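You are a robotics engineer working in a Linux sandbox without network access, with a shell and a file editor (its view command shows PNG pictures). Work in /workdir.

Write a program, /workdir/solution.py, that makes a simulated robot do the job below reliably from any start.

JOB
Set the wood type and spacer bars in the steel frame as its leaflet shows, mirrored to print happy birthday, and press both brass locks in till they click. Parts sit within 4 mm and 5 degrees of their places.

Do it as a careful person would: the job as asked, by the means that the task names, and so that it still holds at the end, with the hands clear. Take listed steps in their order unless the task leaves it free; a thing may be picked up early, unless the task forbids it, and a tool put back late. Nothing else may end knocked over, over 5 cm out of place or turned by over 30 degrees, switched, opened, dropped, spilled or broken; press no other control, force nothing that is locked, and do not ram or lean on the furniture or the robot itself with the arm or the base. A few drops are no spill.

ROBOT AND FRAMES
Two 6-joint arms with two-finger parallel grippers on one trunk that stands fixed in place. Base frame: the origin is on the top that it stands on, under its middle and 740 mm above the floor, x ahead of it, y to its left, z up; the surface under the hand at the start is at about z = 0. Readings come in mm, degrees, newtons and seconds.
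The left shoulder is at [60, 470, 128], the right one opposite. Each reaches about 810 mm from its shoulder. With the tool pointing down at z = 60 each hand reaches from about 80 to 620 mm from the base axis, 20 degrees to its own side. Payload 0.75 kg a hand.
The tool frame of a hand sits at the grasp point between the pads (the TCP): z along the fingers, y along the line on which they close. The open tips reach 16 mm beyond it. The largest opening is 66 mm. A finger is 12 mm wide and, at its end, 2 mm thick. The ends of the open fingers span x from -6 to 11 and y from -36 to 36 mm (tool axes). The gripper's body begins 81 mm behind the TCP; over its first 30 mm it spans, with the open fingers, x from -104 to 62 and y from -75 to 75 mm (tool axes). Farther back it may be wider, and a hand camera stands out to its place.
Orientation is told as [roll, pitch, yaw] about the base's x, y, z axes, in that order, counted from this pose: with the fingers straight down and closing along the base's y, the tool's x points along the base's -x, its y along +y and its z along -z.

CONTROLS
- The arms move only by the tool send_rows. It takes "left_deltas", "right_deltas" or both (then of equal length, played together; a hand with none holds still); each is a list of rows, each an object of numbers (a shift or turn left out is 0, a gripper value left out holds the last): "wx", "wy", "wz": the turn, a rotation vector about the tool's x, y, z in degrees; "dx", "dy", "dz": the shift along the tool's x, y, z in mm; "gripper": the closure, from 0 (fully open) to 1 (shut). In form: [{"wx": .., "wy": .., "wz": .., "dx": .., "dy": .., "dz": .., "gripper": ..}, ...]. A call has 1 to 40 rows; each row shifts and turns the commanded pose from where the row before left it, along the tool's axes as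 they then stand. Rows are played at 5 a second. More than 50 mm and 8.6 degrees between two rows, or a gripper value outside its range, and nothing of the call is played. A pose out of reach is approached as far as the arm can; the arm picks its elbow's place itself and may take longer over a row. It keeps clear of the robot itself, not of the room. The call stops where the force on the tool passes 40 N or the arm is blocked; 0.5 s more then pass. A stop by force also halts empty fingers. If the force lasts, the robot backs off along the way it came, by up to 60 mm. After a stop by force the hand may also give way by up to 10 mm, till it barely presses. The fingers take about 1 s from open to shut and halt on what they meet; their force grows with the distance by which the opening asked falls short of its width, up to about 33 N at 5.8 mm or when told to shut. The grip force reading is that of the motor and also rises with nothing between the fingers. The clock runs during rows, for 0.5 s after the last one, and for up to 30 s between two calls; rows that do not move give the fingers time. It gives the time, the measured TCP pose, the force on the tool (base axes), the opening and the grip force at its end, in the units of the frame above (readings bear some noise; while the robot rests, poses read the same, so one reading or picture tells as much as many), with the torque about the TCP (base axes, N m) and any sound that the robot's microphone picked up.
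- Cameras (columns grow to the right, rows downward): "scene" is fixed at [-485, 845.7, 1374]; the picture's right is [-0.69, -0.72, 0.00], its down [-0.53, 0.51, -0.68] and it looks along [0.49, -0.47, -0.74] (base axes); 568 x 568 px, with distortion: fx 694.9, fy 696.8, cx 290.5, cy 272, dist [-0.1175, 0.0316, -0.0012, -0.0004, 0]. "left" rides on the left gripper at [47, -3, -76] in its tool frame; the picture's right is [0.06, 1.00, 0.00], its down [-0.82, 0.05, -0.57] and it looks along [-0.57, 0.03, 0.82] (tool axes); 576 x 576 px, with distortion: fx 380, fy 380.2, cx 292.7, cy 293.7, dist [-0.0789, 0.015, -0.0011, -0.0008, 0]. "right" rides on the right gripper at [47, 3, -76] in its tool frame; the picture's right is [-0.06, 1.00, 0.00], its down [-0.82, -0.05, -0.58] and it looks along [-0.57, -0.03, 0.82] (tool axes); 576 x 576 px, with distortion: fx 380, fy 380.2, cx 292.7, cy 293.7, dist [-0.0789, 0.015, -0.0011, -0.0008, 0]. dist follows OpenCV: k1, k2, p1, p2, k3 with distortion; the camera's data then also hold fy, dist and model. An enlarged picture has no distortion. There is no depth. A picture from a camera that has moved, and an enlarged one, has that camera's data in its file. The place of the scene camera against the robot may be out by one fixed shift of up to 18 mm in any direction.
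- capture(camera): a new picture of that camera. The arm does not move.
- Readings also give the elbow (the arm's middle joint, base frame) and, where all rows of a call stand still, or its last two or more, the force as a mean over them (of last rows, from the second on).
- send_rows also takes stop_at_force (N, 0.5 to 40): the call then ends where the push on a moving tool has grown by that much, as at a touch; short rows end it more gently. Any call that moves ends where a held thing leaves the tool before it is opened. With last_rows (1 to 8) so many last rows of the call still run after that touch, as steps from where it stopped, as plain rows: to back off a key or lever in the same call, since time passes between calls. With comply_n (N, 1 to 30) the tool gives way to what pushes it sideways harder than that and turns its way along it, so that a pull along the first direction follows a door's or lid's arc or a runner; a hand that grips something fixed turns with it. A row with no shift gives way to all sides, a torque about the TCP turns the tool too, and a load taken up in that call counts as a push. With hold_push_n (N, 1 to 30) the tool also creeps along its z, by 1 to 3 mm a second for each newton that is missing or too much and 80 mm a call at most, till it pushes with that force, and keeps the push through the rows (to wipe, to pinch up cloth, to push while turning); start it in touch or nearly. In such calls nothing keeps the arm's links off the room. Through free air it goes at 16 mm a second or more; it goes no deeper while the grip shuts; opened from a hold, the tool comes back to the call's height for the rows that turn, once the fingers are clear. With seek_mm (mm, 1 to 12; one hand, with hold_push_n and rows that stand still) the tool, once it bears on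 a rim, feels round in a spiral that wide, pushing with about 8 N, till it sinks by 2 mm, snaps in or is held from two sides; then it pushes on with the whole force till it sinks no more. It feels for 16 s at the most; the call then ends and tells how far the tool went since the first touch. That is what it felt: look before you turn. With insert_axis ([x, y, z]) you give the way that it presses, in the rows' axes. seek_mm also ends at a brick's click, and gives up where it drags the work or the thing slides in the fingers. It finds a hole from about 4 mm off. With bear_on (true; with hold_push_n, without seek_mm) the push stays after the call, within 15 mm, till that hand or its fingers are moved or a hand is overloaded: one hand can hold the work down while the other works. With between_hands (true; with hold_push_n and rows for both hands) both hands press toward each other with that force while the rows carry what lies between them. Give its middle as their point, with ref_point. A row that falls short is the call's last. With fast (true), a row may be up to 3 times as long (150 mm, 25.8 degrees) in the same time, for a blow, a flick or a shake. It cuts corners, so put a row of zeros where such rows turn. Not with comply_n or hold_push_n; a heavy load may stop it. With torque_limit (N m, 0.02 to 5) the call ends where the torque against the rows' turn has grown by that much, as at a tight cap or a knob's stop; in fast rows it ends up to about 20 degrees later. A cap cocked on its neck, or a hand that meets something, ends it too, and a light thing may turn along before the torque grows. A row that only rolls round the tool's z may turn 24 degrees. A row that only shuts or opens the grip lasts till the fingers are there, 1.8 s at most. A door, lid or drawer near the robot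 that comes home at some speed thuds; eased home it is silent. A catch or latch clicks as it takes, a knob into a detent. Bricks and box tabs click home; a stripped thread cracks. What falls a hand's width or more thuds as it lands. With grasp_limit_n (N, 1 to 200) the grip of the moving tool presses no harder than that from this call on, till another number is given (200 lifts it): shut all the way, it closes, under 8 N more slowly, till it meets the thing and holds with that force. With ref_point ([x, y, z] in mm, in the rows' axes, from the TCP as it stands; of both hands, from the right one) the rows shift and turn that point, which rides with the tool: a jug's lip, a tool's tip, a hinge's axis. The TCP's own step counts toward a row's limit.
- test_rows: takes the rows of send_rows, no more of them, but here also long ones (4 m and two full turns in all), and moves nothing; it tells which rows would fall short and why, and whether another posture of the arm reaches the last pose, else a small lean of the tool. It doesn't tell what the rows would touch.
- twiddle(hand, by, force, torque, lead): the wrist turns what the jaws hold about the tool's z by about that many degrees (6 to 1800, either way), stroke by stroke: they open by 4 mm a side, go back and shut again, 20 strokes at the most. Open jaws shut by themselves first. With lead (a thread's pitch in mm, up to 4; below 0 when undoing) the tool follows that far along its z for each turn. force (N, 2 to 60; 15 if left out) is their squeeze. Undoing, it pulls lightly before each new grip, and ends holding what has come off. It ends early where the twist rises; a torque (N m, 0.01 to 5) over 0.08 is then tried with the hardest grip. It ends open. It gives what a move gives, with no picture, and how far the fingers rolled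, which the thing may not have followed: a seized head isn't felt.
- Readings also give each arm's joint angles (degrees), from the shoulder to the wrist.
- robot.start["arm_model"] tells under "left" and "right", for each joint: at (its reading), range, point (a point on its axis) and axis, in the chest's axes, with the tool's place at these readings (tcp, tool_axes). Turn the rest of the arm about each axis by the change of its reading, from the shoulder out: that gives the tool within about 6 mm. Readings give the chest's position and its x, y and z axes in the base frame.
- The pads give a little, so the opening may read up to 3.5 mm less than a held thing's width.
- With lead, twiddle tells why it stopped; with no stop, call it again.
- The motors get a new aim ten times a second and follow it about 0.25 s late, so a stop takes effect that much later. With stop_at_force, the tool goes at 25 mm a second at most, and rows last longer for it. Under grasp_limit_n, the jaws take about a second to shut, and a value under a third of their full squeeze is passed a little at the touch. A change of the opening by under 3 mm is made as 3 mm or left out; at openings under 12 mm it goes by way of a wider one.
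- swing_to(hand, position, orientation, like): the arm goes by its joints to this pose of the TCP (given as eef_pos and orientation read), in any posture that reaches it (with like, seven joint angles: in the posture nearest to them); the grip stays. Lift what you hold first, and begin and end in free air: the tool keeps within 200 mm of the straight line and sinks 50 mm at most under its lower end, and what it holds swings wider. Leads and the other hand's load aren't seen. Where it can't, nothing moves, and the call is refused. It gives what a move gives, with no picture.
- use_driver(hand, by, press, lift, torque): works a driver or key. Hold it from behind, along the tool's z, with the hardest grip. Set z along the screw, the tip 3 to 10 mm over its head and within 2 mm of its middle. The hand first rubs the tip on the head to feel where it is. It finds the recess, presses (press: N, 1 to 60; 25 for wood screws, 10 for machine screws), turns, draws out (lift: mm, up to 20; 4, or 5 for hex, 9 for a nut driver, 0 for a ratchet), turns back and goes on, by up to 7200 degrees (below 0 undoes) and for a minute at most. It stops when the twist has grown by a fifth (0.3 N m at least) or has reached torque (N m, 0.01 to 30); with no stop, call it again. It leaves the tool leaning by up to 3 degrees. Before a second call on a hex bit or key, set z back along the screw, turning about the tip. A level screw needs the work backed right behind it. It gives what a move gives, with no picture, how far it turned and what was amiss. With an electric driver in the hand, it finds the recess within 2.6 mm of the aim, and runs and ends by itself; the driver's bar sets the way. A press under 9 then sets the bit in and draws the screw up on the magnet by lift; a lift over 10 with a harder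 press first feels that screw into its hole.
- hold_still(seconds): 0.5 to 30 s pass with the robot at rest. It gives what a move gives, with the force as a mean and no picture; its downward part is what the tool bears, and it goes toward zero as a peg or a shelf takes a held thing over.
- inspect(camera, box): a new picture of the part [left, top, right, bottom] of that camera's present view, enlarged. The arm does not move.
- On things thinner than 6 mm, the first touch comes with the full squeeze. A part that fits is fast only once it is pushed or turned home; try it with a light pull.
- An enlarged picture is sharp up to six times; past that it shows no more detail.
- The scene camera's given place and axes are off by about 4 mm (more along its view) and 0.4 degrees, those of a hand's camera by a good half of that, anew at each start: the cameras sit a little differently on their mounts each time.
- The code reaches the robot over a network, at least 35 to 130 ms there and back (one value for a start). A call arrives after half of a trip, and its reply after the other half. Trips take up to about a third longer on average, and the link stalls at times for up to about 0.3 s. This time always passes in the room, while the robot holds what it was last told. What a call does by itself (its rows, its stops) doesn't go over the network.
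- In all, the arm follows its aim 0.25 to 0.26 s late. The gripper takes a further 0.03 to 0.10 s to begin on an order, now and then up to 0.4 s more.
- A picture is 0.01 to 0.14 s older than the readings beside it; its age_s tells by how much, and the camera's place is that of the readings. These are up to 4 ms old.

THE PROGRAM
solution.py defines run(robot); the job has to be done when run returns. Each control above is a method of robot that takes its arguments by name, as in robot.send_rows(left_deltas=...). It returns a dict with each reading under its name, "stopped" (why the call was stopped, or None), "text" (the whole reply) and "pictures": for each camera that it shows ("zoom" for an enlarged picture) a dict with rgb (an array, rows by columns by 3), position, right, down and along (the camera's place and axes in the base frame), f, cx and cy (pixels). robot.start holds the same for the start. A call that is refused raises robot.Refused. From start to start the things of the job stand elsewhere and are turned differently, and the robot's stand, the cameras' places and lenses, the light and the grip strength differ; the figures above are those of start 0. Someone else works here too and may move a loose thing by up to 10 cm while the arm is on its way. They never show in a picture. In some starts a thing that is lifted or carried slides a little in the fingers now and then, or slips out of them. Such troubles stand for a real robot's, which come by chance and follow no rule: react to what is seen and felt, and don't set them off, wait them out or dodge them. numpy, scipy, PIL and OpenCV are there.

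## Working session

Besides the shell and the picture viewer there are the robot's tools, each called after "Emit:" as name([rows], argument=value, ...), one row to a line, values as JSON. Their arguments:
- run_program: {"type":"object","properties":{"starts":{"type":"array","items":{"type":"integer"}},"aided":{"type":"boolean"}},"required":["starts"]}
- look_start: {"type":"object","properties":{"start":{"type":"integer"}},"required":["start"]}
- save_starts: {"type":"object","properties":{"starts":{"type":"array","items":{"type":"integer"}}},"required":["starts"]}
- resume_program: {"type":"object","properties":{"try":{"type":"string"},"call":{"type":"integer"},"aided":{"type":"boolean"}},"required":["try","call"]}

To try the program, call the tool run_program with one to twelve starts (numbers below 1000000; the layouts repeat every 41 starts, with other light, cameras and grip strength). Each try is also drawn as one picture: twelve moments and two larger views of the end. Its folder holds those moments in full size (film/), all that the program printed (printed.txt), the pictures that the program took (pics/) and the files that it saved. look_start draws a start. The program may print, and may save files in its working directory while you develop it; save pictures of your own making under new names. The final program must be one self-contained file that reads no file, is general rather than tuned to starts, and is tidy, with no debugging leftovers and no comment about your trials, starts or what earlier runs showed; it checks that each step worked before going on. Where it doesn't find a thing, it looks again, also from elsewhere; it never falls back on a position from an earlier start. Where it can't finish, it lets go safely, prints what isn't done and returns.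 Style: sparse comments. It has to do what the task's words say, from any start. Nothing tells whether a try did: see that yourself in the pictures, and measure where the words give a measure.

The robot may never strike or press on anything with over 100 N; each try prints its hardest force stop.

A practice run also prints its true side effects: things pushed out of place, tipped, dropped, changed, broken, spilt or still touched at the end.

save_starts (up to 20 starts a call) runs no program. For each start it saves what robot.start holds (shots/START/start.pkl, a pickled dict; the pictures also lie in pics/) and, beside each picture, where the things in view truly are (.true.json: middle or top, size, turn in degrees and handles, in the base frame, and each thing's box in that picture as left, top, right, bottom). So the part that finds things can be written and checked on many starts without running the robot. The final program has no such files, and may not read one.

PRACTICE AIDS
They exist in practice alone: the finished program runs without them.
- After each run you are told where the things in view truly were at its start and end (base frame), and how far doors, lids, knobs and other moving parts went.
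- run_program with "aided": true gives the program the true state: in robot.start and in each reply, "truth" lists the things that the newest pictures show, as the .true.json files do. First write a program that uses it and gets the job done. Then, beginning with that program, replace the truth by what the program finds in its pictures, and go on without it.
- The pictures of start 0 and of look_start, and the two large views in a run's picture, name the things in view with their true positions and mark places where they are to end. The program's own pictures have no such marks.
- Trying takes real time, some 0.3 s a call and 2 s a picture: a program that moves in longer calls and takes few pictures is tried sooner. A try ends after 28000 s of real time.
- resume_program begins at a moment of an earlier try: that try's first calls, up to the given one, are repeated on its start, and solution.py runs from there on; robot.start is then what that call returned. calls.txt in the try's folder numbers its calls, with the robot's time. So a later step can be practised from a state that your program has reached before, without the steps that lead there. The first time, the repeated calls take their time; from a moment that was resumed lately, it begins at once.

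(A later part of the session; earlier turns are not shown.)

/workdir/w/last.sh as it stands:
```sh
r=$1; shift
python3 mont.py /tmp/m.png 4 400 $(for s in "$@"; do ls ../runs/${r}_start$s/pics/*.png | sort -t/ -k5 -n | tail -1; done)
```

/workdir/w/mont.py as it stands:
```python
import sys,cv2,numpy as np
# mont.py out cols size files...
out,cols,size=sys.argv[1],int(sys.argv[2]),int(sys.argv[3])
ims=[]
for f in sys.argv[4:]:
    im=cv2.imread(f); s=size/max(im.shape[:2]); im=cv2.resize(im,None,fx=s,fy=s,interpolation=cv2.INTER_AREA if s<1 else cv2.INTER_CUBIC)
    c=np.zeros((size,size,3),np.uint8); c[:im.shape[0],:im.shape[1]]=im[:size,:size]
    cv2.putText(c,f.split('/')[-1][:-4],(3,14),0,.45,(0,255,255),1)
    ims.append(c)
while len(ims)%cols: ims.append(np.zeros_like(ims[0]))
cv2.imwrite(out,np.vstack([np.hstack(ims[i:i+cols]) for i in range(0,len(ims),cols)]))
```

Emit:
run_program(starts=[108,68,69,70,112,118,160,120,132,156,136,124])

```text
start 108: the program ran to its end; ended at 1594 s after 634 calls; force stops 0; side effects: none; picture: runs/038_start108/film.png
truly, at the start (base frame, mm): steel type frame middle [325.0, 0.0, 17.0], turned -90.0 degrees; flower block middle [411.0, 153.0, 21.0], turned 99.0 degrees; letter h block middle [238.0, -380.0, 21.0], turned -164.0 degrees; letter a block middle [193.0, 362.0, 21.0], turned 99.0 degrees; letter p block middle [338.0, -338.0, 21.0], turned 99.0 degrees; letter p block middle [119.0, 202.0, 12.0], turned -150.0 degrees; letter y block middle [161.0, -254.0, 10.0], turned -151.0 degrees; flower block middle [383.0, 212.0, 21.0], turned -126.0 degrees; letter b block middle [288.0, -393.0, 21.0], turned -176.0 degrees; letter i block middle [510.0, -42.0, 21.0], turned -20.0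 degrees; letter r block middle [352.0, -142.0, 21.0], turned -131.0 degrees; letter t block middle [150.0, -109.0, 12.0], turned -71.0 degrees; letter h block middle [321.0, -216.0, 21.0], turned -78.0 degrees; letter a block middle [288.0, -293.0, 21.0], turned -102.0 degrees; letter y block middle [475.0, 144.0, 21.0], turned 154.0 degrees; spacer bar middle [387.0, 348.0, 17.0], turned -107.0 degrees
truly, at the end (base frame, mm): steel type frame middle [326.0, -1.0, 17.0], turned -90.0 degrees; flower block middle [358.0, 66.0, 25.0], turned -90.0 degrees; letter h block middle [358.0, -43.0, 25.0], turned 90.0 degrees; letter a block middle [358.0, -20.0, 25.0], turned -90.0 degrees; letter p block middle [358.0, 22.0, 25.0], turned -90.0 degrees; letter p block middle [358.0, 2.0, 25.0], turned -90.0 degrees; letter y block middle [307.0, 71.0, 25.0], turned -90.0 degrees; flower block middle [358.0, -68.0, 25.0], turned -90.0 degrees; letter b block middle [307.0, -72.0, 25.0], turned -90.0 degrees; letter i block middle [307.0, -55.0, 25.0], turned -90.0 degrees; letter r block middle [307.0, -38.0, 25.0], turned -90.0 degrees; letter t block middle [307.0, -18.0, 25.0], turned -90.0 degrees; letter h block middle [307.0, 3.0, 25.0], turned 90.0 degrees; letter d block middle [307.0, 25.0, 25.0], turned -90.0 degrees; letter a block middle [307.0, 48.0, 25.0], turned -90.0 degrees; letter y block middle [358.0, 42.0, 25.0], turned -90.0 degrees
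  STOP 203 stopped in row 8 (left hand): the held thing left the tool; the commanded pose is now the measured one
Trying again: the flower slipped out of the hand
  STOP 237 stopped in row 9 (right hand): the held thing left the tool; the commanded pose is now the measured one
Trying again: the bar slipped out of the hand
  STOP 599 stopped in row 6 (left hand): the held thing left the tool; the commanded pose is now the measured one
Trying again: the lock slipped out of the hand
== step 21 call 626 t 1572.8 cpu 176
DONE t 1591.2 []

start 68: the program ran to its end; ended at 1276 s after 530 calls; force stops 0; side effects: none; picture: runs/038_start68/film.png
truly, at the start (base frame, mm): steel type frame middle [325.0, 0.0, 17.0], turned -90.0 degrees; flower block middle [408.0, 376.0, 21.0], turned 137.0 degrees; letter h block middle [167.0, -228.0, 11.0], turned -11.0 degrees; letter a block middle [218.0, 323.0, 21.0], turned -20.0 degrees; letter p block middle [378.0, -287.0, 21.0], turned -89.0 degrees; letter p block middle [115.0, 176.0, 12.0], turned 57.0 degrees; letter y block middle [271.0, -290.0, 21.0], turned 86.0 degrees; flower block middle [317.0, 392.0, 21.0], turned 105.0 degrees; letter b block middle [247.0, -354.0, 21.0], turned -81.0 degrees; letter i block middle [406.0, 239.0, 21.0], turned -160.0 degrees; letter r block middle [516.0, -260.0, 21.0], turned 155.0 degrees; letter t block middle [141.0, -114.0, 12.0], turned 66.0 degrees; letter h block middle [397.0, 135.0, 21.0], turned -166.0 degrees; letter d block middle [263.0, 228.0, 21.0], turned -86.0 degrees; letter a block middle [44.0, -128.0, 12.0], turned 171.0 degrees; letter y block middle [340.0, 209.0, 21.0], turned -163.0 degrees
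truly, at the end (base frame, mm): steel type frame middle [326.0, 0.0, 17.0], turned -90.0 degrees; flower block middle [358.0, -68.0, 25.0], turned -90.0 degrees; letter h block middle [307.0, 4.0, 25.0], turned 90.0 degrees; letter a block middle [307.0, 49.0, 25.0], turned -90.0 degrees; letter p block middle [358.0, 2.0, 25.0], turned -90.0 degrees; letter p block middle [358.0, 22.0, 25.0], turned -90.0 degrees; letter y block middle [307.0, 71.0, 25.0], turned -90.0 degrees; flower block middle [358.0, 67.0, 25.0], turned -90.0 degrees; letter b block middle [307.0, -72.0, 25.0], turned -90.0 degrees; letter i block middle [307.0, -55.0, 25.0], turned -90.0 degrees; letter r block middle [307.0, -38.0, 25.0], turned -90.0 degrees; letter t block middle [307.0, -17.0, 25.0], turned -90.0 degrees; letter h block middle [358.0, -43.0, 25.0], turned 90.0 degrees; letter d block middle [307.0, 26.0, 25.0], turned -90.0 degrees; letter a block middle [358.0, -20.0, 25.0], turned -90.0 degrees; letter y block middle [358.0, 42.0, 25.0], turned -90.0 degrees
== step 21 call 522 t 1255.7 cpu 129
DONE t 1273.8 []

start 69: the program ran to its end; ended at 1417 s after 925 calls; force stops 0; side effects: none; picture: runs/038_start69/film.png
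truly, at the start (base frame, mm): steel type frame middle [325.0, 0.0, 17.0], turned -90.0 degrees; flower block middle [476.0, 26.0, 21.0], turned 144.0 degrees; letter h block middle [195.0, -115.0, 21.0], turned -23.0 degrees; letter a block middle [206.0, 253.0, 21.0], turned 109.0 degrees; letter p block middle [447.0, -212.0, 21.0], turned -180.0 degrees; letter p block middle [203.0, 316.0, 21.0], turned -42.0 degrees; letter y block middle [218.0, -432.0, 10.0], turned 4.0 degrees; flower block middle [312.0, 258.0, 21.0], turned 93.0 degrees; letter b block middle [223.0, -306.0, 21.0], turned -88.0 degrees; letter i block middle [322.0, 155.0, 21.0], turned -90.0 degrees; letter r block middle [543.0, -273.0, 17.0], turned -67.0 degrees; letter t block middle [118.0, 198.0, 12.0], turned -157.0 degrees; letter h block middle [346.0, -217.0, 21.0], turned 41.0 degrees; letter d block middle [262.0, 409.0, 18.0], turned -178.0 degrees; letter a block middle [202.0, -241.0, 21.0], turned -156.0 degrees; letter y block middle [498.0, 279.0, 21.0], turned 135.0 degrees
truly, at the end (base frame, mm): steel type frame middle [326.0, 0.0, 17.0], turned -90.0 degrees; flower block middle [358.0, -68.0, 25.0], turned 90.0 degrees; letter h block middle [307.0, 3.0, 25.0], turned -90.0 degrees; letter a block middle [358.0, -20.0, 25.0], turned -90.0 degrees; letter p block middle [358.0, 2.0, 25.0], turned -90.0 degrees; letter p block middle [358.0, 22.0, 25.0], turned -90.0 degrees; letter y block middle [307.0, 71.0, 25.0], turned -90.0 degrees; flower block middle [358.0, 67.0, 25.0], turned -90.0 degrees; letter b block middle [307.0, -72.0, 25.0], turned -90.0 degrees; letter i block middle [307.0, -55.0, 25.0], turned 90.0 degrees; letter r block middle [307.0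, -38.0, 25.0], turned -90.0 degrees; letter t block middle [307.0, -18.0, 25.0], turned -90.0 degrees; letter h block middle [358.0, -43.0, 25.0], turned -90.0 degrees; letter d block middle [307.0, 26.0, 25.0], turned -90.0 degrees; letter a block middle [307.0, 49.0, 25.0], turned -90.0 degrees; letter y block middle [358.0, 42.0, 25.0], turned -90.0 degrees
== step 21 call 915 t 1393.4 cpu 207
DONE t 1414.6 []

start 70: the program ran to its end; ended at 1293 s after 528 calls; force stops 0; side effects: none; picture: runs/038_start70/film.png
truly, at the start (base frame, mm): steel type frame middle [325.0, 0.0, 17.0], turned -90.0 degrees; flower block middle [483.0, -39.0, 21.0], turned -111.0 degrees; letter h block middle [306.0, -365.0, 21.0], turned 142.0 degrees; letter a block middle [241.0, 338.0, 21.0], turned -163.0 degrees; letter p block middle [375.0, -307.0, 21.0], turned -117.0 degrees; letter p block middle [185.0, 215.0, 18.0], turned -123.0 degrees; letter y block middle [199.0, -129.0, 21.0], turned -150.0 degrees; flower block middle [502.0, 111.0, 21.0], turned 57.0 degrees; letter b block middle [172.0, -209.0, 11.0], turned 1.0 degrees; letter i block middle [324.0, 371.0, 21.0], turned -6.0 degrees; letter r block middle [377.0, -380.0, 21.0], turned -16.0 degrees; letter t block middle [277.0, 167.0, 21.0], turned -120.0 degrees; letter h block middle [378.0, -135.0, 21.0], turned 61.0 degrees; letter d block middle [263.0, 386.0, 21.0], turned -77.0 degrees; letter a block middle [248.0, -422.0, 12.0], turned 99.0 degrees; letter y block middle [444.0, 162.0, 21.0], turned 42.0 degrees
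truly, at the end (base frame, mm): steel type frame middle [326.0, 0.0, 17.0], turned -90.0 degrees; flower block middle [358.0, -68.0, 25.0], turned -90.0 degrees; letter h block middle [358.0, -43.0, 25.0], turned 90.0 degrees; letter a block middle [358.0, -20.0, 25.0], turned -90.0 degrees; letter p block middle [358.0, 22.0, 25.0], turned -90.0 degrees; letter p block middle [358.0, 2.0, 25.0], turned -90.0 degrees; letter y block middle [307.0, 70.0, 25.0], turned -90.0 degrees; flower block middle [358.0, 66.0, 25.0], turned -90.0 degrees; letter b block middle [307.0, -72.0, 25.0], turned -90.0 degrees; letter i block middle [307.0, -55.0, 25.0], turned 90.0 degrees; letter r block middle [307.0, -38.0, 25.0], turned -90.0 degrees; letter t block middle [307.0, -18.0, 25.0], turned -90.0 degrees; letter h block middle [307.0, 3.0, 25.0], turned -90.0 degrees; letter d block middle [307.0, 25.0, 25.0], turned -90.0 degrees; letter a block middle [307.0, 48.0, 25.0], turned -90.0 degrees; letter y block middle [358.0, 42.0, 25.0], turned -90.0 degrees
== step 21 call 520 t 1272.5 cpu 134
DONE t 1290.6 []

start 112: the program ran to its end; ended at 1556 s after 657 calls; force stops 0; side effects: none; picture: runs/038_start112/film.png
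truly, at the start (base frame, mm): steel type frame middle [325.0, 0.0, 17.0], turned -90.0 degrees; flower block middle [329.0, 268.0, 21.0], turned -119.0 degrees; letter h block middle [272.0, -272.0, 21.0], turned -175.0 degrees; letter a block middle [281.0, 200.0, 21.0], turned -51.0 degrees; letter p block middle [499.0, -11.0, 21.0], turned -97.0 degrees; letter p block middle [178.0, 337.0, 16.0], turned 90.0 degrees; letter y block middle [165.0, -200.0, 10.0], turned -27.0 degrees; flower block middle [345.0, 159.0, 21.0], turned 85.0 degrees; letter b block middle [172.0, -158.0, 11.0], turned 180.0 degrees; letter i block middle [403.0, 352.0, 21.0], turned 6.0 degrees; letter r block middle [502.0, -173.0, 21.0], turned -77.0 degrees; letter t block middle [280.0, 409.0, 18.0], turned -22.0 degrees; letter h block middle [430.0, -371.0, 21.0], turned 155.0 degrees; letter d block middle [96.0, 249.0, 12.0], turned -127.0 degrees; letter a block middle [261.0, -383.0, 21.0], turned -53.0 degrees; letter y block middle [468.0, 51.0, 21.0], turned -2.0 degrees
truly, at the end (base frame, mm): steel type frame middle [326.0, 0.0, 17.0], turned -90.0 degrees; flower block middle [358.0, 67.0, 25.0], turned -90.0 degrees; letter h block middle [307.0, 3.0, 25.0], turned 90.0 degrees; letter a block middle [307.0, 49.0, 25.0], turned -90.0 degrees; letter p block middle [358.0, 2.0, 25.0], turned -90.0 degrees; letter p block middle [358.0, 22.0, 25.0], turned -90.0 degrees; letter y block middle [307.0, 71.0, 25.0], turned -90.0 degrees; flower block middle [358.0, -68.0, 25.0], turned -90.0 degrees; letter b block middle [307.0, -71.0, 25.0], turned -90.0 degrees; letter i block middle [307.0, -55.0, 25.0], turned 90.0 degrees; letter r block middle [307.0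, -38.0, 25.0], turned -90.0 degrees; letter t block middle [307.0, -17.0, 25.0], turned -90.0 degrees; letter h block middle [358.0, -43.0, 25.0], turned 90.0 degrees; letter d block middle [307.0, 26.0, 25.0], turned -90.0 degrees; letter a block middle [358.0, -20.0, 25.0], turned -90.0 degrees; letter y block middle [358.0, 43.0, 25.0], turned -90.0 degrees
== step 21 call 648 t 1533.4 cpu 155
DONE t 1553.0 []

start 118: the program ran to its end; ended at 1342 s after 560 calls; force stops 0; side effects: none; picture: runs/038_start118/film.png
truly, at the start (base frame, mm): steel type frame middle [325.0, 0.0, 17.0], turned -90.0 degrees; flower block middle [456.0, 132.0, 21.0], turned 107.0 degrees; letter h block middle [281.0, -372.0, 21.0], turned 82.0 degrees; letter a block middle [125.0, 169.0, 12.0], turned 92.0 degrees; letter p block middle [469.0, -95.0, 21.0], turned -69.0 degrees; letter p block middle [119.0, -63.0, 12.0], turned -75.0 degrees; letter y block middle [272.0, -261.0, 21.0], turned 71.0 degrees; flower block middle [347.0, 162.0, 21.0], turned 163.0 degrees; letter b block middle [221.0, -217.0, 21.0], turned 70.0 degrees; letter i block middle [337.0, 215.0, 21.0], turned -113.0 degrees; letter r block middle [423.0, -260.0, 21.0], turned 152.0 degrees; letter t block middle [78.0, 168.0, 12.0], turned -15.0 degrees; letter h block middle [428.0, -342.0, 21.0], turned -135.0 degrees; letter d block middle [257.0, 362.0, 21.0], turned -31.0 degrees; letter a block middle [135.0, -241.0, 12.0], turned -21.0 degrees; letter y block middle [402.0, 410.0, 18.0], turned 137.0 degrees
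truly, at the end (base frame, mm): steel type frame middle [326.0, 0.0, 17.0], turned -90.0 degrees; flower block middle [358.0, -68.0, 25.0], turned 90.0 degrees; letter h block middle [307.0, 2.0, 25.0], turned -90.0 degrees; letter a block middle [358.0, -20.0, 25.0], turned -90.0 degrees; letter p block middle [358.0, 22.0, 25.0], turned -90.0 degrees; letter p block middle [358.0, 2.0, 25.0], turned -90.0 degrees; letter y block middle [307.0, 70.0, 25.0], turned -90.0 degrees; flower block middle [358.0, 66.0, 25.0], turned -90.0 degrees; letter b block middle [307.0, -72.0, 25.0], turned -90.0 degrees; letter i block middle [307.0, -55.0, 25.0], turned 90.0 degrees; letter r block middle [307.0, -39.0, 25.0], turned -90.0 degrees; letter t block middle [307.0, -18.0, 25.0], turned -90.0 degrees; letter h block middle [358.0, -43.0, 25.0], turned 90.0 degrees; letter d block middle [307.0, 25.0, 25.0], turned -90.0 degrees; letter a block middle [307.0, 48.0, 25.0], turned -90.0 degrees; letter y block middle [358.0, 42.0, 25.0], turned -90.0 degrees
  STOP 265 stopped in row 7 (left hand): the held thing left the tool; the commanded pose is now the measured one
Trying again: the I slipped out of the hand
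  STOP 360 stopped in row 10 (left hand): the held thing left the tool; the commanded pose is now the measured one
Trying again: the D slipped out of the hand
== step 21 call 551 t 1318.8 cpu 126
DONE t 1338.9 []

start 160: the program ran to its end; ended at 1379 s after 582 calls; force stops 0; side effects: none; picture: runs/038_start160/film.png
truly, at the start (base frame, mm): steel type frame middle [275.0, 0.0, 17.0], turned -90.0 degrees; flower block middle [286.0, 226.0, 21.0], turned -89.0 degrees; letter h block middle [250.0, -316.0, 21.0], turned 53.0 degrees; letter a block middle [248.0, 318.0, 21.0], turned -45.0 degrees; letter p block middle [286.0, -261.0, 21.0], turned -88.0 degrees; letter p block middle [44.0, 224.0, 12.0], turned 62.0 degrees; letter y block middle [132.0, -158.0, 17.0], turned -94.0 degrees; flower block middle [372.0, 373.0, 21.0], turned -92.0 degrees; letter b block middle [42.0, -198.0, 12.0], turned 71.0 degrees; letter i block middle [296.0, 399.0, 21.0], turned -44.0 degrees; letter r block middle [454.0, -204.0, 21.0], turned 99.0 degrees; letter t block middle [90.0, 273.0, 12.0], turned -67.0 degrees; letter h block middle [391.0, -244.0, 21.0], turned -31.0 degrees; letter d block middle [132.0, 186.0, 17.0], turned 90.0 degrees; letter a block middle [225.0, -368.0, 21.0], turned -48.0 degrees; letter y block middle [330.0, 126.0, 21.0], turned 80.0 degrees
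truly, at the end (base frame, mm): steel type frame middle [276.0, -1.0, 17.0], turned -90.0 degrees; flower block middle [308.0, 66.0, 25.0], turned 90.0 degrees; letter h block middle [308.0, -43.0, 25.0], turned -90.0 degrees; letter a block middle [257.0, 48.0, 25.0], turned -90.0 degrees; letter p block middle [308.0, 22.0, 25.0], turned -90.0 degrees; letter p block middle [308.0, 2.0, 25.0], turned -90.0 degrees; letter y block middle [308.0, 42.0, 25.0], turned -90.0 degrees; flower block middle [308.0, -69.0, 25.0], turned 90.0 degrees; letter b block middle [257.0, -72.0, 25.0], turned -90.0 degrees; letter i block middle [257.0, -55.0, 25.0], turned -90.0 degrees; letter r block middle [257.0, -39.0, 25.0], turned -90.0 degrees; letter t block middle [257.0, -18.0, 25.0], turned -90.0 degrees; letter h block middle [257.0, 2.0, 25.0], turned -90.0 degrees; letter d block middle [257.0, 25.0, 25.0], turned -90.0 degrees; letter a block middle [308.0, -20.0, 25.0], turned -90.0 degrees; letter y block middle [257.0, 70.0, 25.0], turned -90.0 degrees
== step 21 call 572 t 1354.4 cpu 138
DONE t 1376.0 []

start 120: the program ran to its end; ended at 1339 s after 548 calls; force stops 0; side effects: none; picture: runs/038_start120/film.png
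truly, at the start (base frame, mm): steel type frame middle [325.0, -50.0, 17.0], turned -90.0 degrees; flower block middle [466.0, 243.0, 21.0], turned -163.0 degrees; letter h block middle [283.0, -368.0, 21.0], turned 120.0 degrees; letter a block middle [66.0, 282.0, 12.0], turned 102.0 degrees; letter p block middle [511.0, -321.0, 21.0], turned -115.0 degrees; letter p block middle [272.0, 239.0, 21.0], turned 83.0 degrees; letter y block middle [125.0, -253.0, 12.0], turned -149.0 degrees; flower block middle [340.0, 348.0, 21.0], turned -50.0 degrees; letter b block middle [221.0, -394.0, 21.0], turned 120.0 degrees; letter i block middle [505.0, 157.0, 21.0], turned -154.0 degrees; letter r block middle [496.0, -257.0, 21.0], turned -130.0 degrees; letter t block middle [241.0, 291.0, 21.0], turned -136.0 degrees; letter h block middle [481.0, -401.0, 21.0], turned -61.0 degrees; letter d block middle [274.0, 372.0, 11.0], turned -78.0 degrees; letter a block middle [62.0, -108.0, 12.0], turned 134.0 degrees; letter y block middle [545.0, 225.0, 17.0], turned 57.0 degrees
truly, at the end (base frame, mm): steel type frame middle [326.0, -50.0, 17.0], turned -90.0 degrees; flower block middle [358.0, 17.0, 25.0], turned -90.0 degrees; letter h block middle [307.0, -47.0, 25.0], turned 90.0 degrees; letter a block middle [358.0, -70.0, 25.0], turned -90.0 degrees; letter p block middle [358.0, -48.0, 25.0], turned -90.0 degrees; letter p block middle [358.0, -28.0, 25.0], turned -90.0 degrees; letter y block middle [358.0, -7.0, 25.0], turned -90.0 degrees; flower block middle [358.0, -118.0, 25.0], turned 90.0 degrees; letter b block middle [307.0, -121.0, 25.0], turned -90.0 degrees; letter i block middle [307.0, -105.0, 25.0], turned 90.0 degrees; letter r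 block middle [307.0, -88.0, 25.0], turned -90.0 degrees; letter t block middle [307.0, -68.0, 25.0], turned -90.0 degrees; letter h block middle [358.0, -93.0, 25.0], turned -90.0 degrees; letter d block middle [307.0, -25.0, 25.0], turned -90.0 degrees; letter a block middle [307.0, -2.0, 25.0], turned -90.0 degrees; letter y block middle [307.0, 20.0, 25.0], turned -90.0 degrees
== step 21 call 539 t 1319.4 cpu 140
DONE t 1336.2 []

start 132: the program ran to its end; ended at 1280 s after 519 calls; force stops 0; side effects: none; picture: runs/038_start132/film.png
truly, at the start (base frame, mm): steel type frame middle [325.0, 0.0, 17.0], turned -90.0 degrees; flower block middle [357.0, 395.0, 21.0], turned 81.0 degrees; letter h block middle [236.0, -274.0, 21.0], turned -148.0 degrees; letter a block middle [49.0, 171.0, 12.0], turned -168.0 degrees; letter p block middle [327.0, -327.0, 21.0], turned -118.0 degrees; letter p block middle [208.0, 188.0, 21.0], turned -7.0 degrees; letter y block middle [120.0, -150.0, 12.0], turned -89.0 degrees; flower block middle [525.0, 274.0, 21.0], turned -11.0 degrees; letter b block middle [224.0, -132.0, 21.0], turned 43.0 degrees; letter i block middle [376.0, 120.0, 21.0], turned -73.0 degrees; letter r block middle [412.0, -322.0, 21.0], turned -152.0 degrees; letter t block middle [276.0, 322.0, 21.0], turned -171.0 degrees; letter h block middle [558.0, -254.0, 11.0], turned 14.0 degrees; letter d block middle [259.0, 374.0, 21.0], turned 149.0 degrees; letter a block middle [279.0, -340.0, 21.0], turned 17.0 degrees; letter y block middle [322.0, 271.0, 21.0], turned -89.0 degrees
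truly, at the end (base frame, mm): steel type frame middle [326.0, -1.0, 17.0], turned -90.0 degrees; flower block middle [358.0, 67.0, 25.0], turned 90.0 degrees; letter h block middle [358.0, -43.0, 25.0], turned 90.0 degrees; letter a block middle [358.0, -20.0, 25.0], turned -90.0 degrees; letter p block middle [358.0, 22.0, 25.0], turned -90.0 degrees; letter p block middle [358.0, 2.0, 25.0], turned -90.0 degrees; letter y block middle [358.0, 42.0, 25.0], turned -90.0 degrees; flower block middle [358.0, -68.0, 25.0], turned -90.0 degrees; letter b block middle [307.0, -72.0, 25.0], turned -90.0 degrees; letter i block middle [307.0, -55.0, 25.0], turned 90.0 degrees; letter r block middle [307.0, -39.0, 25.0], turned -90.0 degrees; letter t block middle [307.0, -18.0, 25.0], turned -90.0 degrees; letter h block middle [307.0, 2.0, 25.0], turned -90.0 degrees; letter d block middle [307.0, 25.0, 25.0], turned -90.0 degrees; letter a block middle [307.0, 47.0, 25.0], turned -90.0 degrees; letter y block middle [307.0, 70.0, 25.0], turned -90.0 degrees
  STOP 60 stopped in row 7 (left hand): the held thing left the tool; the commanded pose is now the measured one
Trying again: the bar slipped out of the hand
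== step 21 call 510 t 1257.8 cpu 135
DONE t 1277.6 []

start 156: the program ran to its end; ended at 1529 s after 982 calls; force stops 0; side effects: none; picture: runs/038_start156/film.png
truly, at the start (base frame, mm): steel type frame middle [325.0, 0.0, 17.0], turned -90.0 degrees; flower block middle [424.0, 378.0, 21.0], turned -70.0 degrees; letter h block middle [203.0, -228.0, 21.0], turned -179.0 degrees; letter p block middle [414.0, -211.0, 21.0], turned 76.0 degrees; letter p block middle [183.0, 424.0, 10.0], turned 91.0 degrees; letter y block middle [287.0, -294.0, 21.0], turned -61.0 degrees; flower block middle [502.0, 222.0, 21.0], turned 177.0 degrees; letter b block middle [176.0, -137.0, 16.0], turned 62.0 degrees; letter i block middle [491.0, 13.0, 21.0], turned -21.0 degrees; letter r block middle [559.0, -274.0, 11.0], turned -157.0 degrees; letter t block middle [144.0, 261.0, 12.0], turned -145.0 degrees; letter h block middle [484.0, -40.0, 21.0], turned -155.0 degrees; letter d block middle [305.0, 218.0, 21.0], turned -4.0 degrees; letter a block middle [130.0, -196.0, 12.0], turned -21.0 degrees; letter y block middle [345.0, 289.0, 21.0], turned -62.0 degrees; spacer bar middle [397.0, 240.0, 17.0], turned -90.0 degrees
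truly, at the end (base frame, mm): steel type frame middle [326.0, -1.0, 17.0], turned -90.0 degrees; flower block middle [358.0, 66.0, 25.0], turned 90.0 degrees; letter h block middle [307.0, 2.0, 25.0], turned 90.0 degrees; letter a block middle [307.0, 47.0, 25.0], turned -90.0 degrees; letter p block middle [358.0, 2.0, 25.0], turned -90.0 degrees; letter p block middle [358.0, 22.0, 25.0], turned -90.0 degrees; letter y block middle [307.0, 70.0, 25.0], turned -90.0 degrees; flower block middle [358.0, -68.0, 25.0], turned 90.0 degrees; letter b block middle [307.0, -72.0, 25.0], turned -90.0 degrees; letter i block middle [307.0, -55.0, 25.0], turned -90.0 degrees; letter r block middle [307.0, -39.0, 25.0], turned -90.0 degrees; letter t block middle [307.0, -18.0, 25.0], turned -90.0 degrees; letter h block middle [358.0, -43.0, 25.0], turned -90.0 degrees; letter d block middle [307.0, 25.0, 25.0], turned -90.0 degrees; letter a block middle [358.0, -20.0, 25.0], turned -90.0 degrees; letter y block middle [358.0, 42.0, 25.0], turned -90.0 degrees
== step 21 call 973 t 1506.6 cpu 265
DONE t 1526.4 []

start 136: the program ran to its end; ended at 1411 s after 609 calls; force stops 0; side effects: none; picture: runs/038_start136/film.png
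truly, at the start (base frame, mm): steel type frame middle [325.0, -50.0, 17.0], turned -90.0 degrees; flower block middle [322.0, 163.0, 21.0], turned -94.0 degrees; letter h block middle [235.0, -185.0, 21.0], turned 156.0 degrees; letter a block middle [227.0, 254.0, 21.0], turned 123.0 degrees; letter p block middle [384.0, -267.0, 21.0], turned 7.0 degrees; letter p block middle [311.0, 114.0, 21.0], turned 78.0 degrees; letter y block middle [271.0, -383.0, 21.0], turned 137.0 degrees; flower block middle [322.0, 279.0, 21.0], turned -93.0 degrees; letter b block middle [276.0, -318.0, 21.0], turned -167.0 degrees; letter i block middle [503.0, 261.0, 21.0], turned -170.0 degrees; letter r block middle [336.0, -417.0, 21.0], turned -2.0 degrees; letter t block middle [186.0, 359.0, 17.0], turned -144.0 degrees; letter h block middle [469.0, -146.0, 21.0], turned -124.0 degrees; letter d block middle [258.0, 358.0, 18.0], turned 179.0 degrees; letter a block middle [199.0, -458.0, 18.0], turned -24.0 degrees; letter y block middle [365.0, 100.0, 21.0], turned 158.0 degrees
truly, at the end (base frame, mm): steel type frame middle [326.0, -51.0, 17.0], turned -90.0 degrees; flower block middle [358.0, -119.0, 25.0], turned 90.0 degrees; letter h block middle [358.0, -94.0, 25.0], turned 90.0 degrees; letter a block middle [358.0, -71.0, 25.0], turned -90.0 degrees; letter p block middle [358.0, -29.0, 25.0], turned -90.0 degrees; letter p block middle [358.0, -49.0, 25.0], turned -90.0 degrees; letter y block middle [358.0, -8.0, 25.0], turned -90.0 degrees; flower block middle [358.0, 16.0, 25.0], turned 90.0 degrees; letter b block middle [307.0, -122.0, 25.0], turned -90.0 degrees; letter i block middle [307.0, -106.0, 25.0], turned -90.0 degrees; letter r block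 middle [307.0, -89.0, 25.0], turned -90.0 degrees; letter t block middle [307.0, -69.0, 25.0], turned -90.0 degrees; letter h block middle [307.0, -48.0, 25.0], turned -90.0 degrees; letter d block middle [307.0, -26.0, 25.0], turned -90.0 degrees; letter a block middle [307.0, -3.0, 25.0], turned -90.0 degrees; letter y block middle [307.0, 19.0, 25.0], turned -90.0 degrees
Trying again: the bar does not go in
Trying again: the bar does not go in
== step 21 call 600 t 1391.4 cpu 192
DONE t 1408.5 []

start 124: the program ran to its end; ended at 2243 s after 865 calls; force stops 0; side effects: none; picture: runs/038_start124/film.png
truly, at the start (base frame, mm): steel type frame middle [325.0, 0.0, 17.0], turned -90.0 degrees; flower block middle [495.0, 111.0, 21.0], turned -96.0 degrees; letter h block middle [226.0, -286.0, 21.0], turned 58.0 degrees; letter a block middle [255.0, 411.0, 17.0], turned -177.0 degrees; letter p block middle [444.0, -205.0, 21.0], turned 153.0 degrees; letter p block middle [233.0, 332.0, 21.0], turned 84.0 degrees; letter y block middle [166.0, -175.0, 10.0], turned 174.0 degrees; flower block middle [469.0, 200.0, 21.0], turned 30.0 degrees; letter b block middle [285.0, -256.0, 21.0], turned -129.0 degrees; letter i block middle [502.0, -135.0, 21.0], turned 64.0 degrees; letter r block middle [488.0, -55.0, 21.0], turned 51.0 degrees; letter t block middle [117.0, 185.0, 12.0], turned -66.0 degrees; letter h block middle [439.0, -124.0, 21.0], turned -89.0 degrees; letter d block middle [198.0, 393.0, 21.0], turned 34.0 degrees; letter a block middle [302.0, -313.0, 21.0], turned 102.0 degrees; letter y block middle [344.0, 288.0, 21.0], turned 15.0 degrees
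truly, at the end (base frame, mm): steel type frame middle [325.0, -1.0, 17.0], turned -90.0 degrees; flower block middle [358.0, -69.0, 25.0], turned 90.0 degrees; letter h block middle [307.0, 2.0, 25.0], turned -90.0 degrees; letter a block middle [307.0, 47.0, 25.0], turned -90.0 degrees; letter p block middle [358.0, 21.0, 25.0], turned -90.0 degrees; letter p block middle [358.0, 1.0, 25.0], turned -90.0 degrees; letter y block middle [307.0, 70.0, 25.0], turned -90.0 degrees; flower block middle [358.0, 66.0, 25.0], turned 90.0 degrees; letter b block middle [307.0, -72.0, 25.0], turned -90.0 degrees; letter i block middle [307.0, -55.0, 25.0], turned 90.0 degrees; letter r block middle [307.0, -39.0, 25.0], turned -90.0 degrees; letter t block middle [307.0, -18.0, 25.0], turned -90.0 degrees; letter h block middle [358.0, -43.0, 25.0], turned 90.0 degrees; letter d block middle [307.0, 25.0, 25.0], turned -90.0 degrees; letter a block middle [358.0, -20.0, 25.0], turned -90.0 degrees; letter y block middle [358.0, 42.0, 25.0], turned -90.0 degrees
Trying again: the stray bar was not caught
Trying again: the stray bar was not caught
== step 17 call 754 t 1975.5 cpu 421
FAILED t 2236.3 ['the bar is not set', 'the lock is not set', 'the lock is not set', 'a lock has not clicked', 'a lock has not clicked']
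```

```bash
cd /workdir/w; sh last.sh 038 108 68 69 70 112 118 160 120 132 156 136 124; tail -n 80 ../runs/038_start124/log.txt
```

```text
      [-10.   -2.   -2.5   0.   -0.   -0. ] -> [-9.6  0.6  0.8  0.4 -0.3  0.3] 
  [667] sight F [332.    0.8   9.1   0.1   0.    0.1] None
      meas H True [-9.1  0.7 -1.6] q0.72 
== step 14 call 667 t 1769.3 cpu 402
  [672] inspect D@[201, 393, 19] 227/84 -> D@[202, 391, 20] 213/85 whole 1.00
  [676] pick left True open 20.8/22.0 tilt 30 q [ 40.  -8. 132.  -9.  86. -15.] rest [282.9 185.3  19. ]
  [684] inspect D@[283, 185, 19] 213/0 -> D@[284, 184, 20] 209/84 whole 1.00
  [687] pick left True open 32.8/34.0 tilt 25 q [ 67.  11. 106. -25.  74. -62.] 
  [689] sight F [331.5  -1.    8.9   0.1  -0.1   0.2] G [ 0.5 -1.3 -0.1] pad [0.4 1.5 8.8]
      [-10.    6.7   2.5  -0.    0.   -0. ] -> [-10.4   6.1   3.9  -0.2  -0.1   0.2] 
      [-10.  -3.   2.  -0.   0.  -0.] -> [-10.3  -0.9   2.9   0.2  -0.    0.2] 
      [-10.   -2.   -2.5  -0.    0.   -0. ] -> [-9.3 -1.2  1.3 -0.4  0.  -0. ] 
  [695] sight F [331.8  -0.7   9.2   0.   -0.1   0.2] None
      meas D True [-8.9  0.2  0.1] q0.78 
== step 15 call 695 t 1832.8 cpu 407
  [699] inspect A@[258, 411, 16] 142/57 -> A@[260, 412, 15] 222/89 whole 1.00
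  [703] pick left True open 32.8/34.0 tilt 25 q [ -2.  -1. 127.  17.  85. -13.] 
  [706] sight F [331.5  -0.8   9.    0.   -0.1   0.3] G [0.6 1.2 0.1] pad [ 0.4 -0.3  4.8]
      [-10.    6.2   2.5   0.    0.   -0. ] -> [-9.7  6.7  3.4  0.  -0.2  0.1] 
      [-10.  -3.   2.   0.   0.  -0.] -> [-7.5 -0.8  2.1  0.1  0.   0.2] 
      [-10.   -2.   -2.5   0.    0.   -0. ] -> [-7.9 -0.7 -0.2 -0.4  0.2  0.3] 
  [712] sight F [331.6  -0.8   9.    0.   -0.2   0.2] None
      meas A True [-7.8 -0.1  0.1] q0.71 
== step 16 call 712 t 1868.5 cpu 413
  [716] inspect B_@[173, -174, 11] 89/36 -> P_@[174, -174, 11] 85/34 whole 1.00
  [722] pick right True open 32.8/34.0 tilt 1 q [ 68.  -1. 120.  -1.  62.  89.] rest [ 232.9 -189.7   19. ]
  [730] inspect P_@[233, -190, 19] 85/0 -> Y_@[233, -191, 20] 70/28 whole 1.00
  [734] pick right True open 32.8/34.0 tilt 40 q [ 34.  -0. 130.  47.  60.  63.] rest [ 232.9 -189.7   19. ]
  [741] inspect Y@[233, -190, 19] 70/0 -> Y@[231, -189, 21] 180/72 whole 1.00
  [744] pick right True open 32.8/34.0 tilt 18 q [  69.   -7.  127.  -21.   52. -118.] 
  [746] sight F [332.3   0.4   9.6  -0.1   0.2   0.3] G [ 0.2 -6.1  0.1] pad [0.5 2.3 3. ]
      [-10.   5.  14.   0.  -0.   0.] -> [-10.    6.5  15.    0.4   0.    0. ] 
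      [-10.  -3.  14.   0.  -0.   0.] -> [-9.6 -0.4 15.1  0.7 -0.1 -0.1] 
      [-10.   -1.5  -2.5   0.   -0.    0. ] -> [-11.4   1.3   2.9   0.5  -0.3   0. ] 
  [752] sight F [332.2   0.2   9.6  -0.1   0.2   0.2] None
      meas B False [-11.3  -0.    0.1] q0.80 
      meas I False [-12.7  -0.2   0.3] q0.43 
      meas H False [-7.8 -0.2 -0.6] q0.44 
      meas Y True [-10.4   0.8   0.4] q0.63 
  [754] sight F [332.3   0.1   9.1   0.1   0.1   0.2] None
== step 17 call 754 t 1975.5 cpu 421
  [756] sight F [333.    0.1   8.9   0.    0.    0.1] None
      [-30.7  70.9  19.6] -> [-38.7  73.6  18.3] [-2.0, 1.4, -0.1]
      [-30.7  48.1  19.6] -> [-38.9  50.9  19.5] [-2.3, 0.9, -0.6]
      [-30.7  25.2  19.6] -> [-39.3  27.4  19.8] [-2.7, 0.4, -0.1]
      [-30.7   2.9  19.6] -> [-39.2   5.6  18.3] [-2.9, -0.5, 0.1]
      [-30.7 -16.1  19.6] -> [-39.6 -15.1  17.9] [-3.9, -2.3, -0.8]
      [-30.7 -35.9  19.6] -> [-39.4 -33.2  18.3] [-3.7, -0.1, 0.3]
      [-30.7 -54.9  19.6] -> [-39.6 -53.8  18.1] [-5.0, -1.8, 0.5]
      [-30.7 -71.4  19.6] -> [-39.5 -69.9  17.5] [-5.1, -0.8, 0.2]
  [773] stroke 8 right [15.3 16.5 16.8 15.3 14.9 15.4 15.1 14.6]
  [775] sight F [332.1  -0.3   9.1   0.    0.1   0.3] None
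      meas Y True [-0.4  1.   0.4] q0.78 
  [778] inspect bar@[454, 410, 12] 364/28 -> bar@[454, 410, 12] 364/28 whole 0.66
  [782] pick left False open 33.0/17.0 tilt 9 q [  12.    1.  118.   -6.   54. -167.] 
  [787] inspect I_@[347, -369, 15] 42/13 -> None
  [823] inspect bar_@[411, -369, 17] 220/88 -> None
  [858] inspect lock@[410, 68, 20] 69/0 -> None
  [860] sight F [332.2  -0.1   8.8  -0.1  -0.    0.2] None
  [860] stray_in bar None
  [863] sight F [332.2   0.1   8.9   0.1  -0.1   0.3] None
      meas bar True [ 1.9 -0.9 -0. ] q0.89 slide 0.5
  [863] stray_in bar None
Traceback (most recent call last):
  File "solution.py", line 2125, in run
    try: job.work();job.withdraw();print('DONE t',spy.t,job.shortcomings())
         ~~~~~~~~^^
  File "solution.py", line 2004, in work
    self.advance()
    ~~~~~~~~~~~~^^
  File "solution.py", line 2123, in advance
    adv()
    ~~~^^
  File "solution.py", line 1971, in advance
    raise Failure(f"no {slot.part.name} could be found and taken")
<run_path>.Failure: no bar could be found and taken
  [865] sight F [332.2  -0.3   8.6  -0.1   0.    0.2] None
      meas bar True [ 1.7 -0.5  0. ] q0.83 slide 0.0
      meas Y True [-0.5  1.   0.5] q0.76 
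FAILED t 2236.3 ['the bar is not set', 'the lock is not set', 'the lock is not set', 'a lock has not clicked', 'a lock has not clicked']
```

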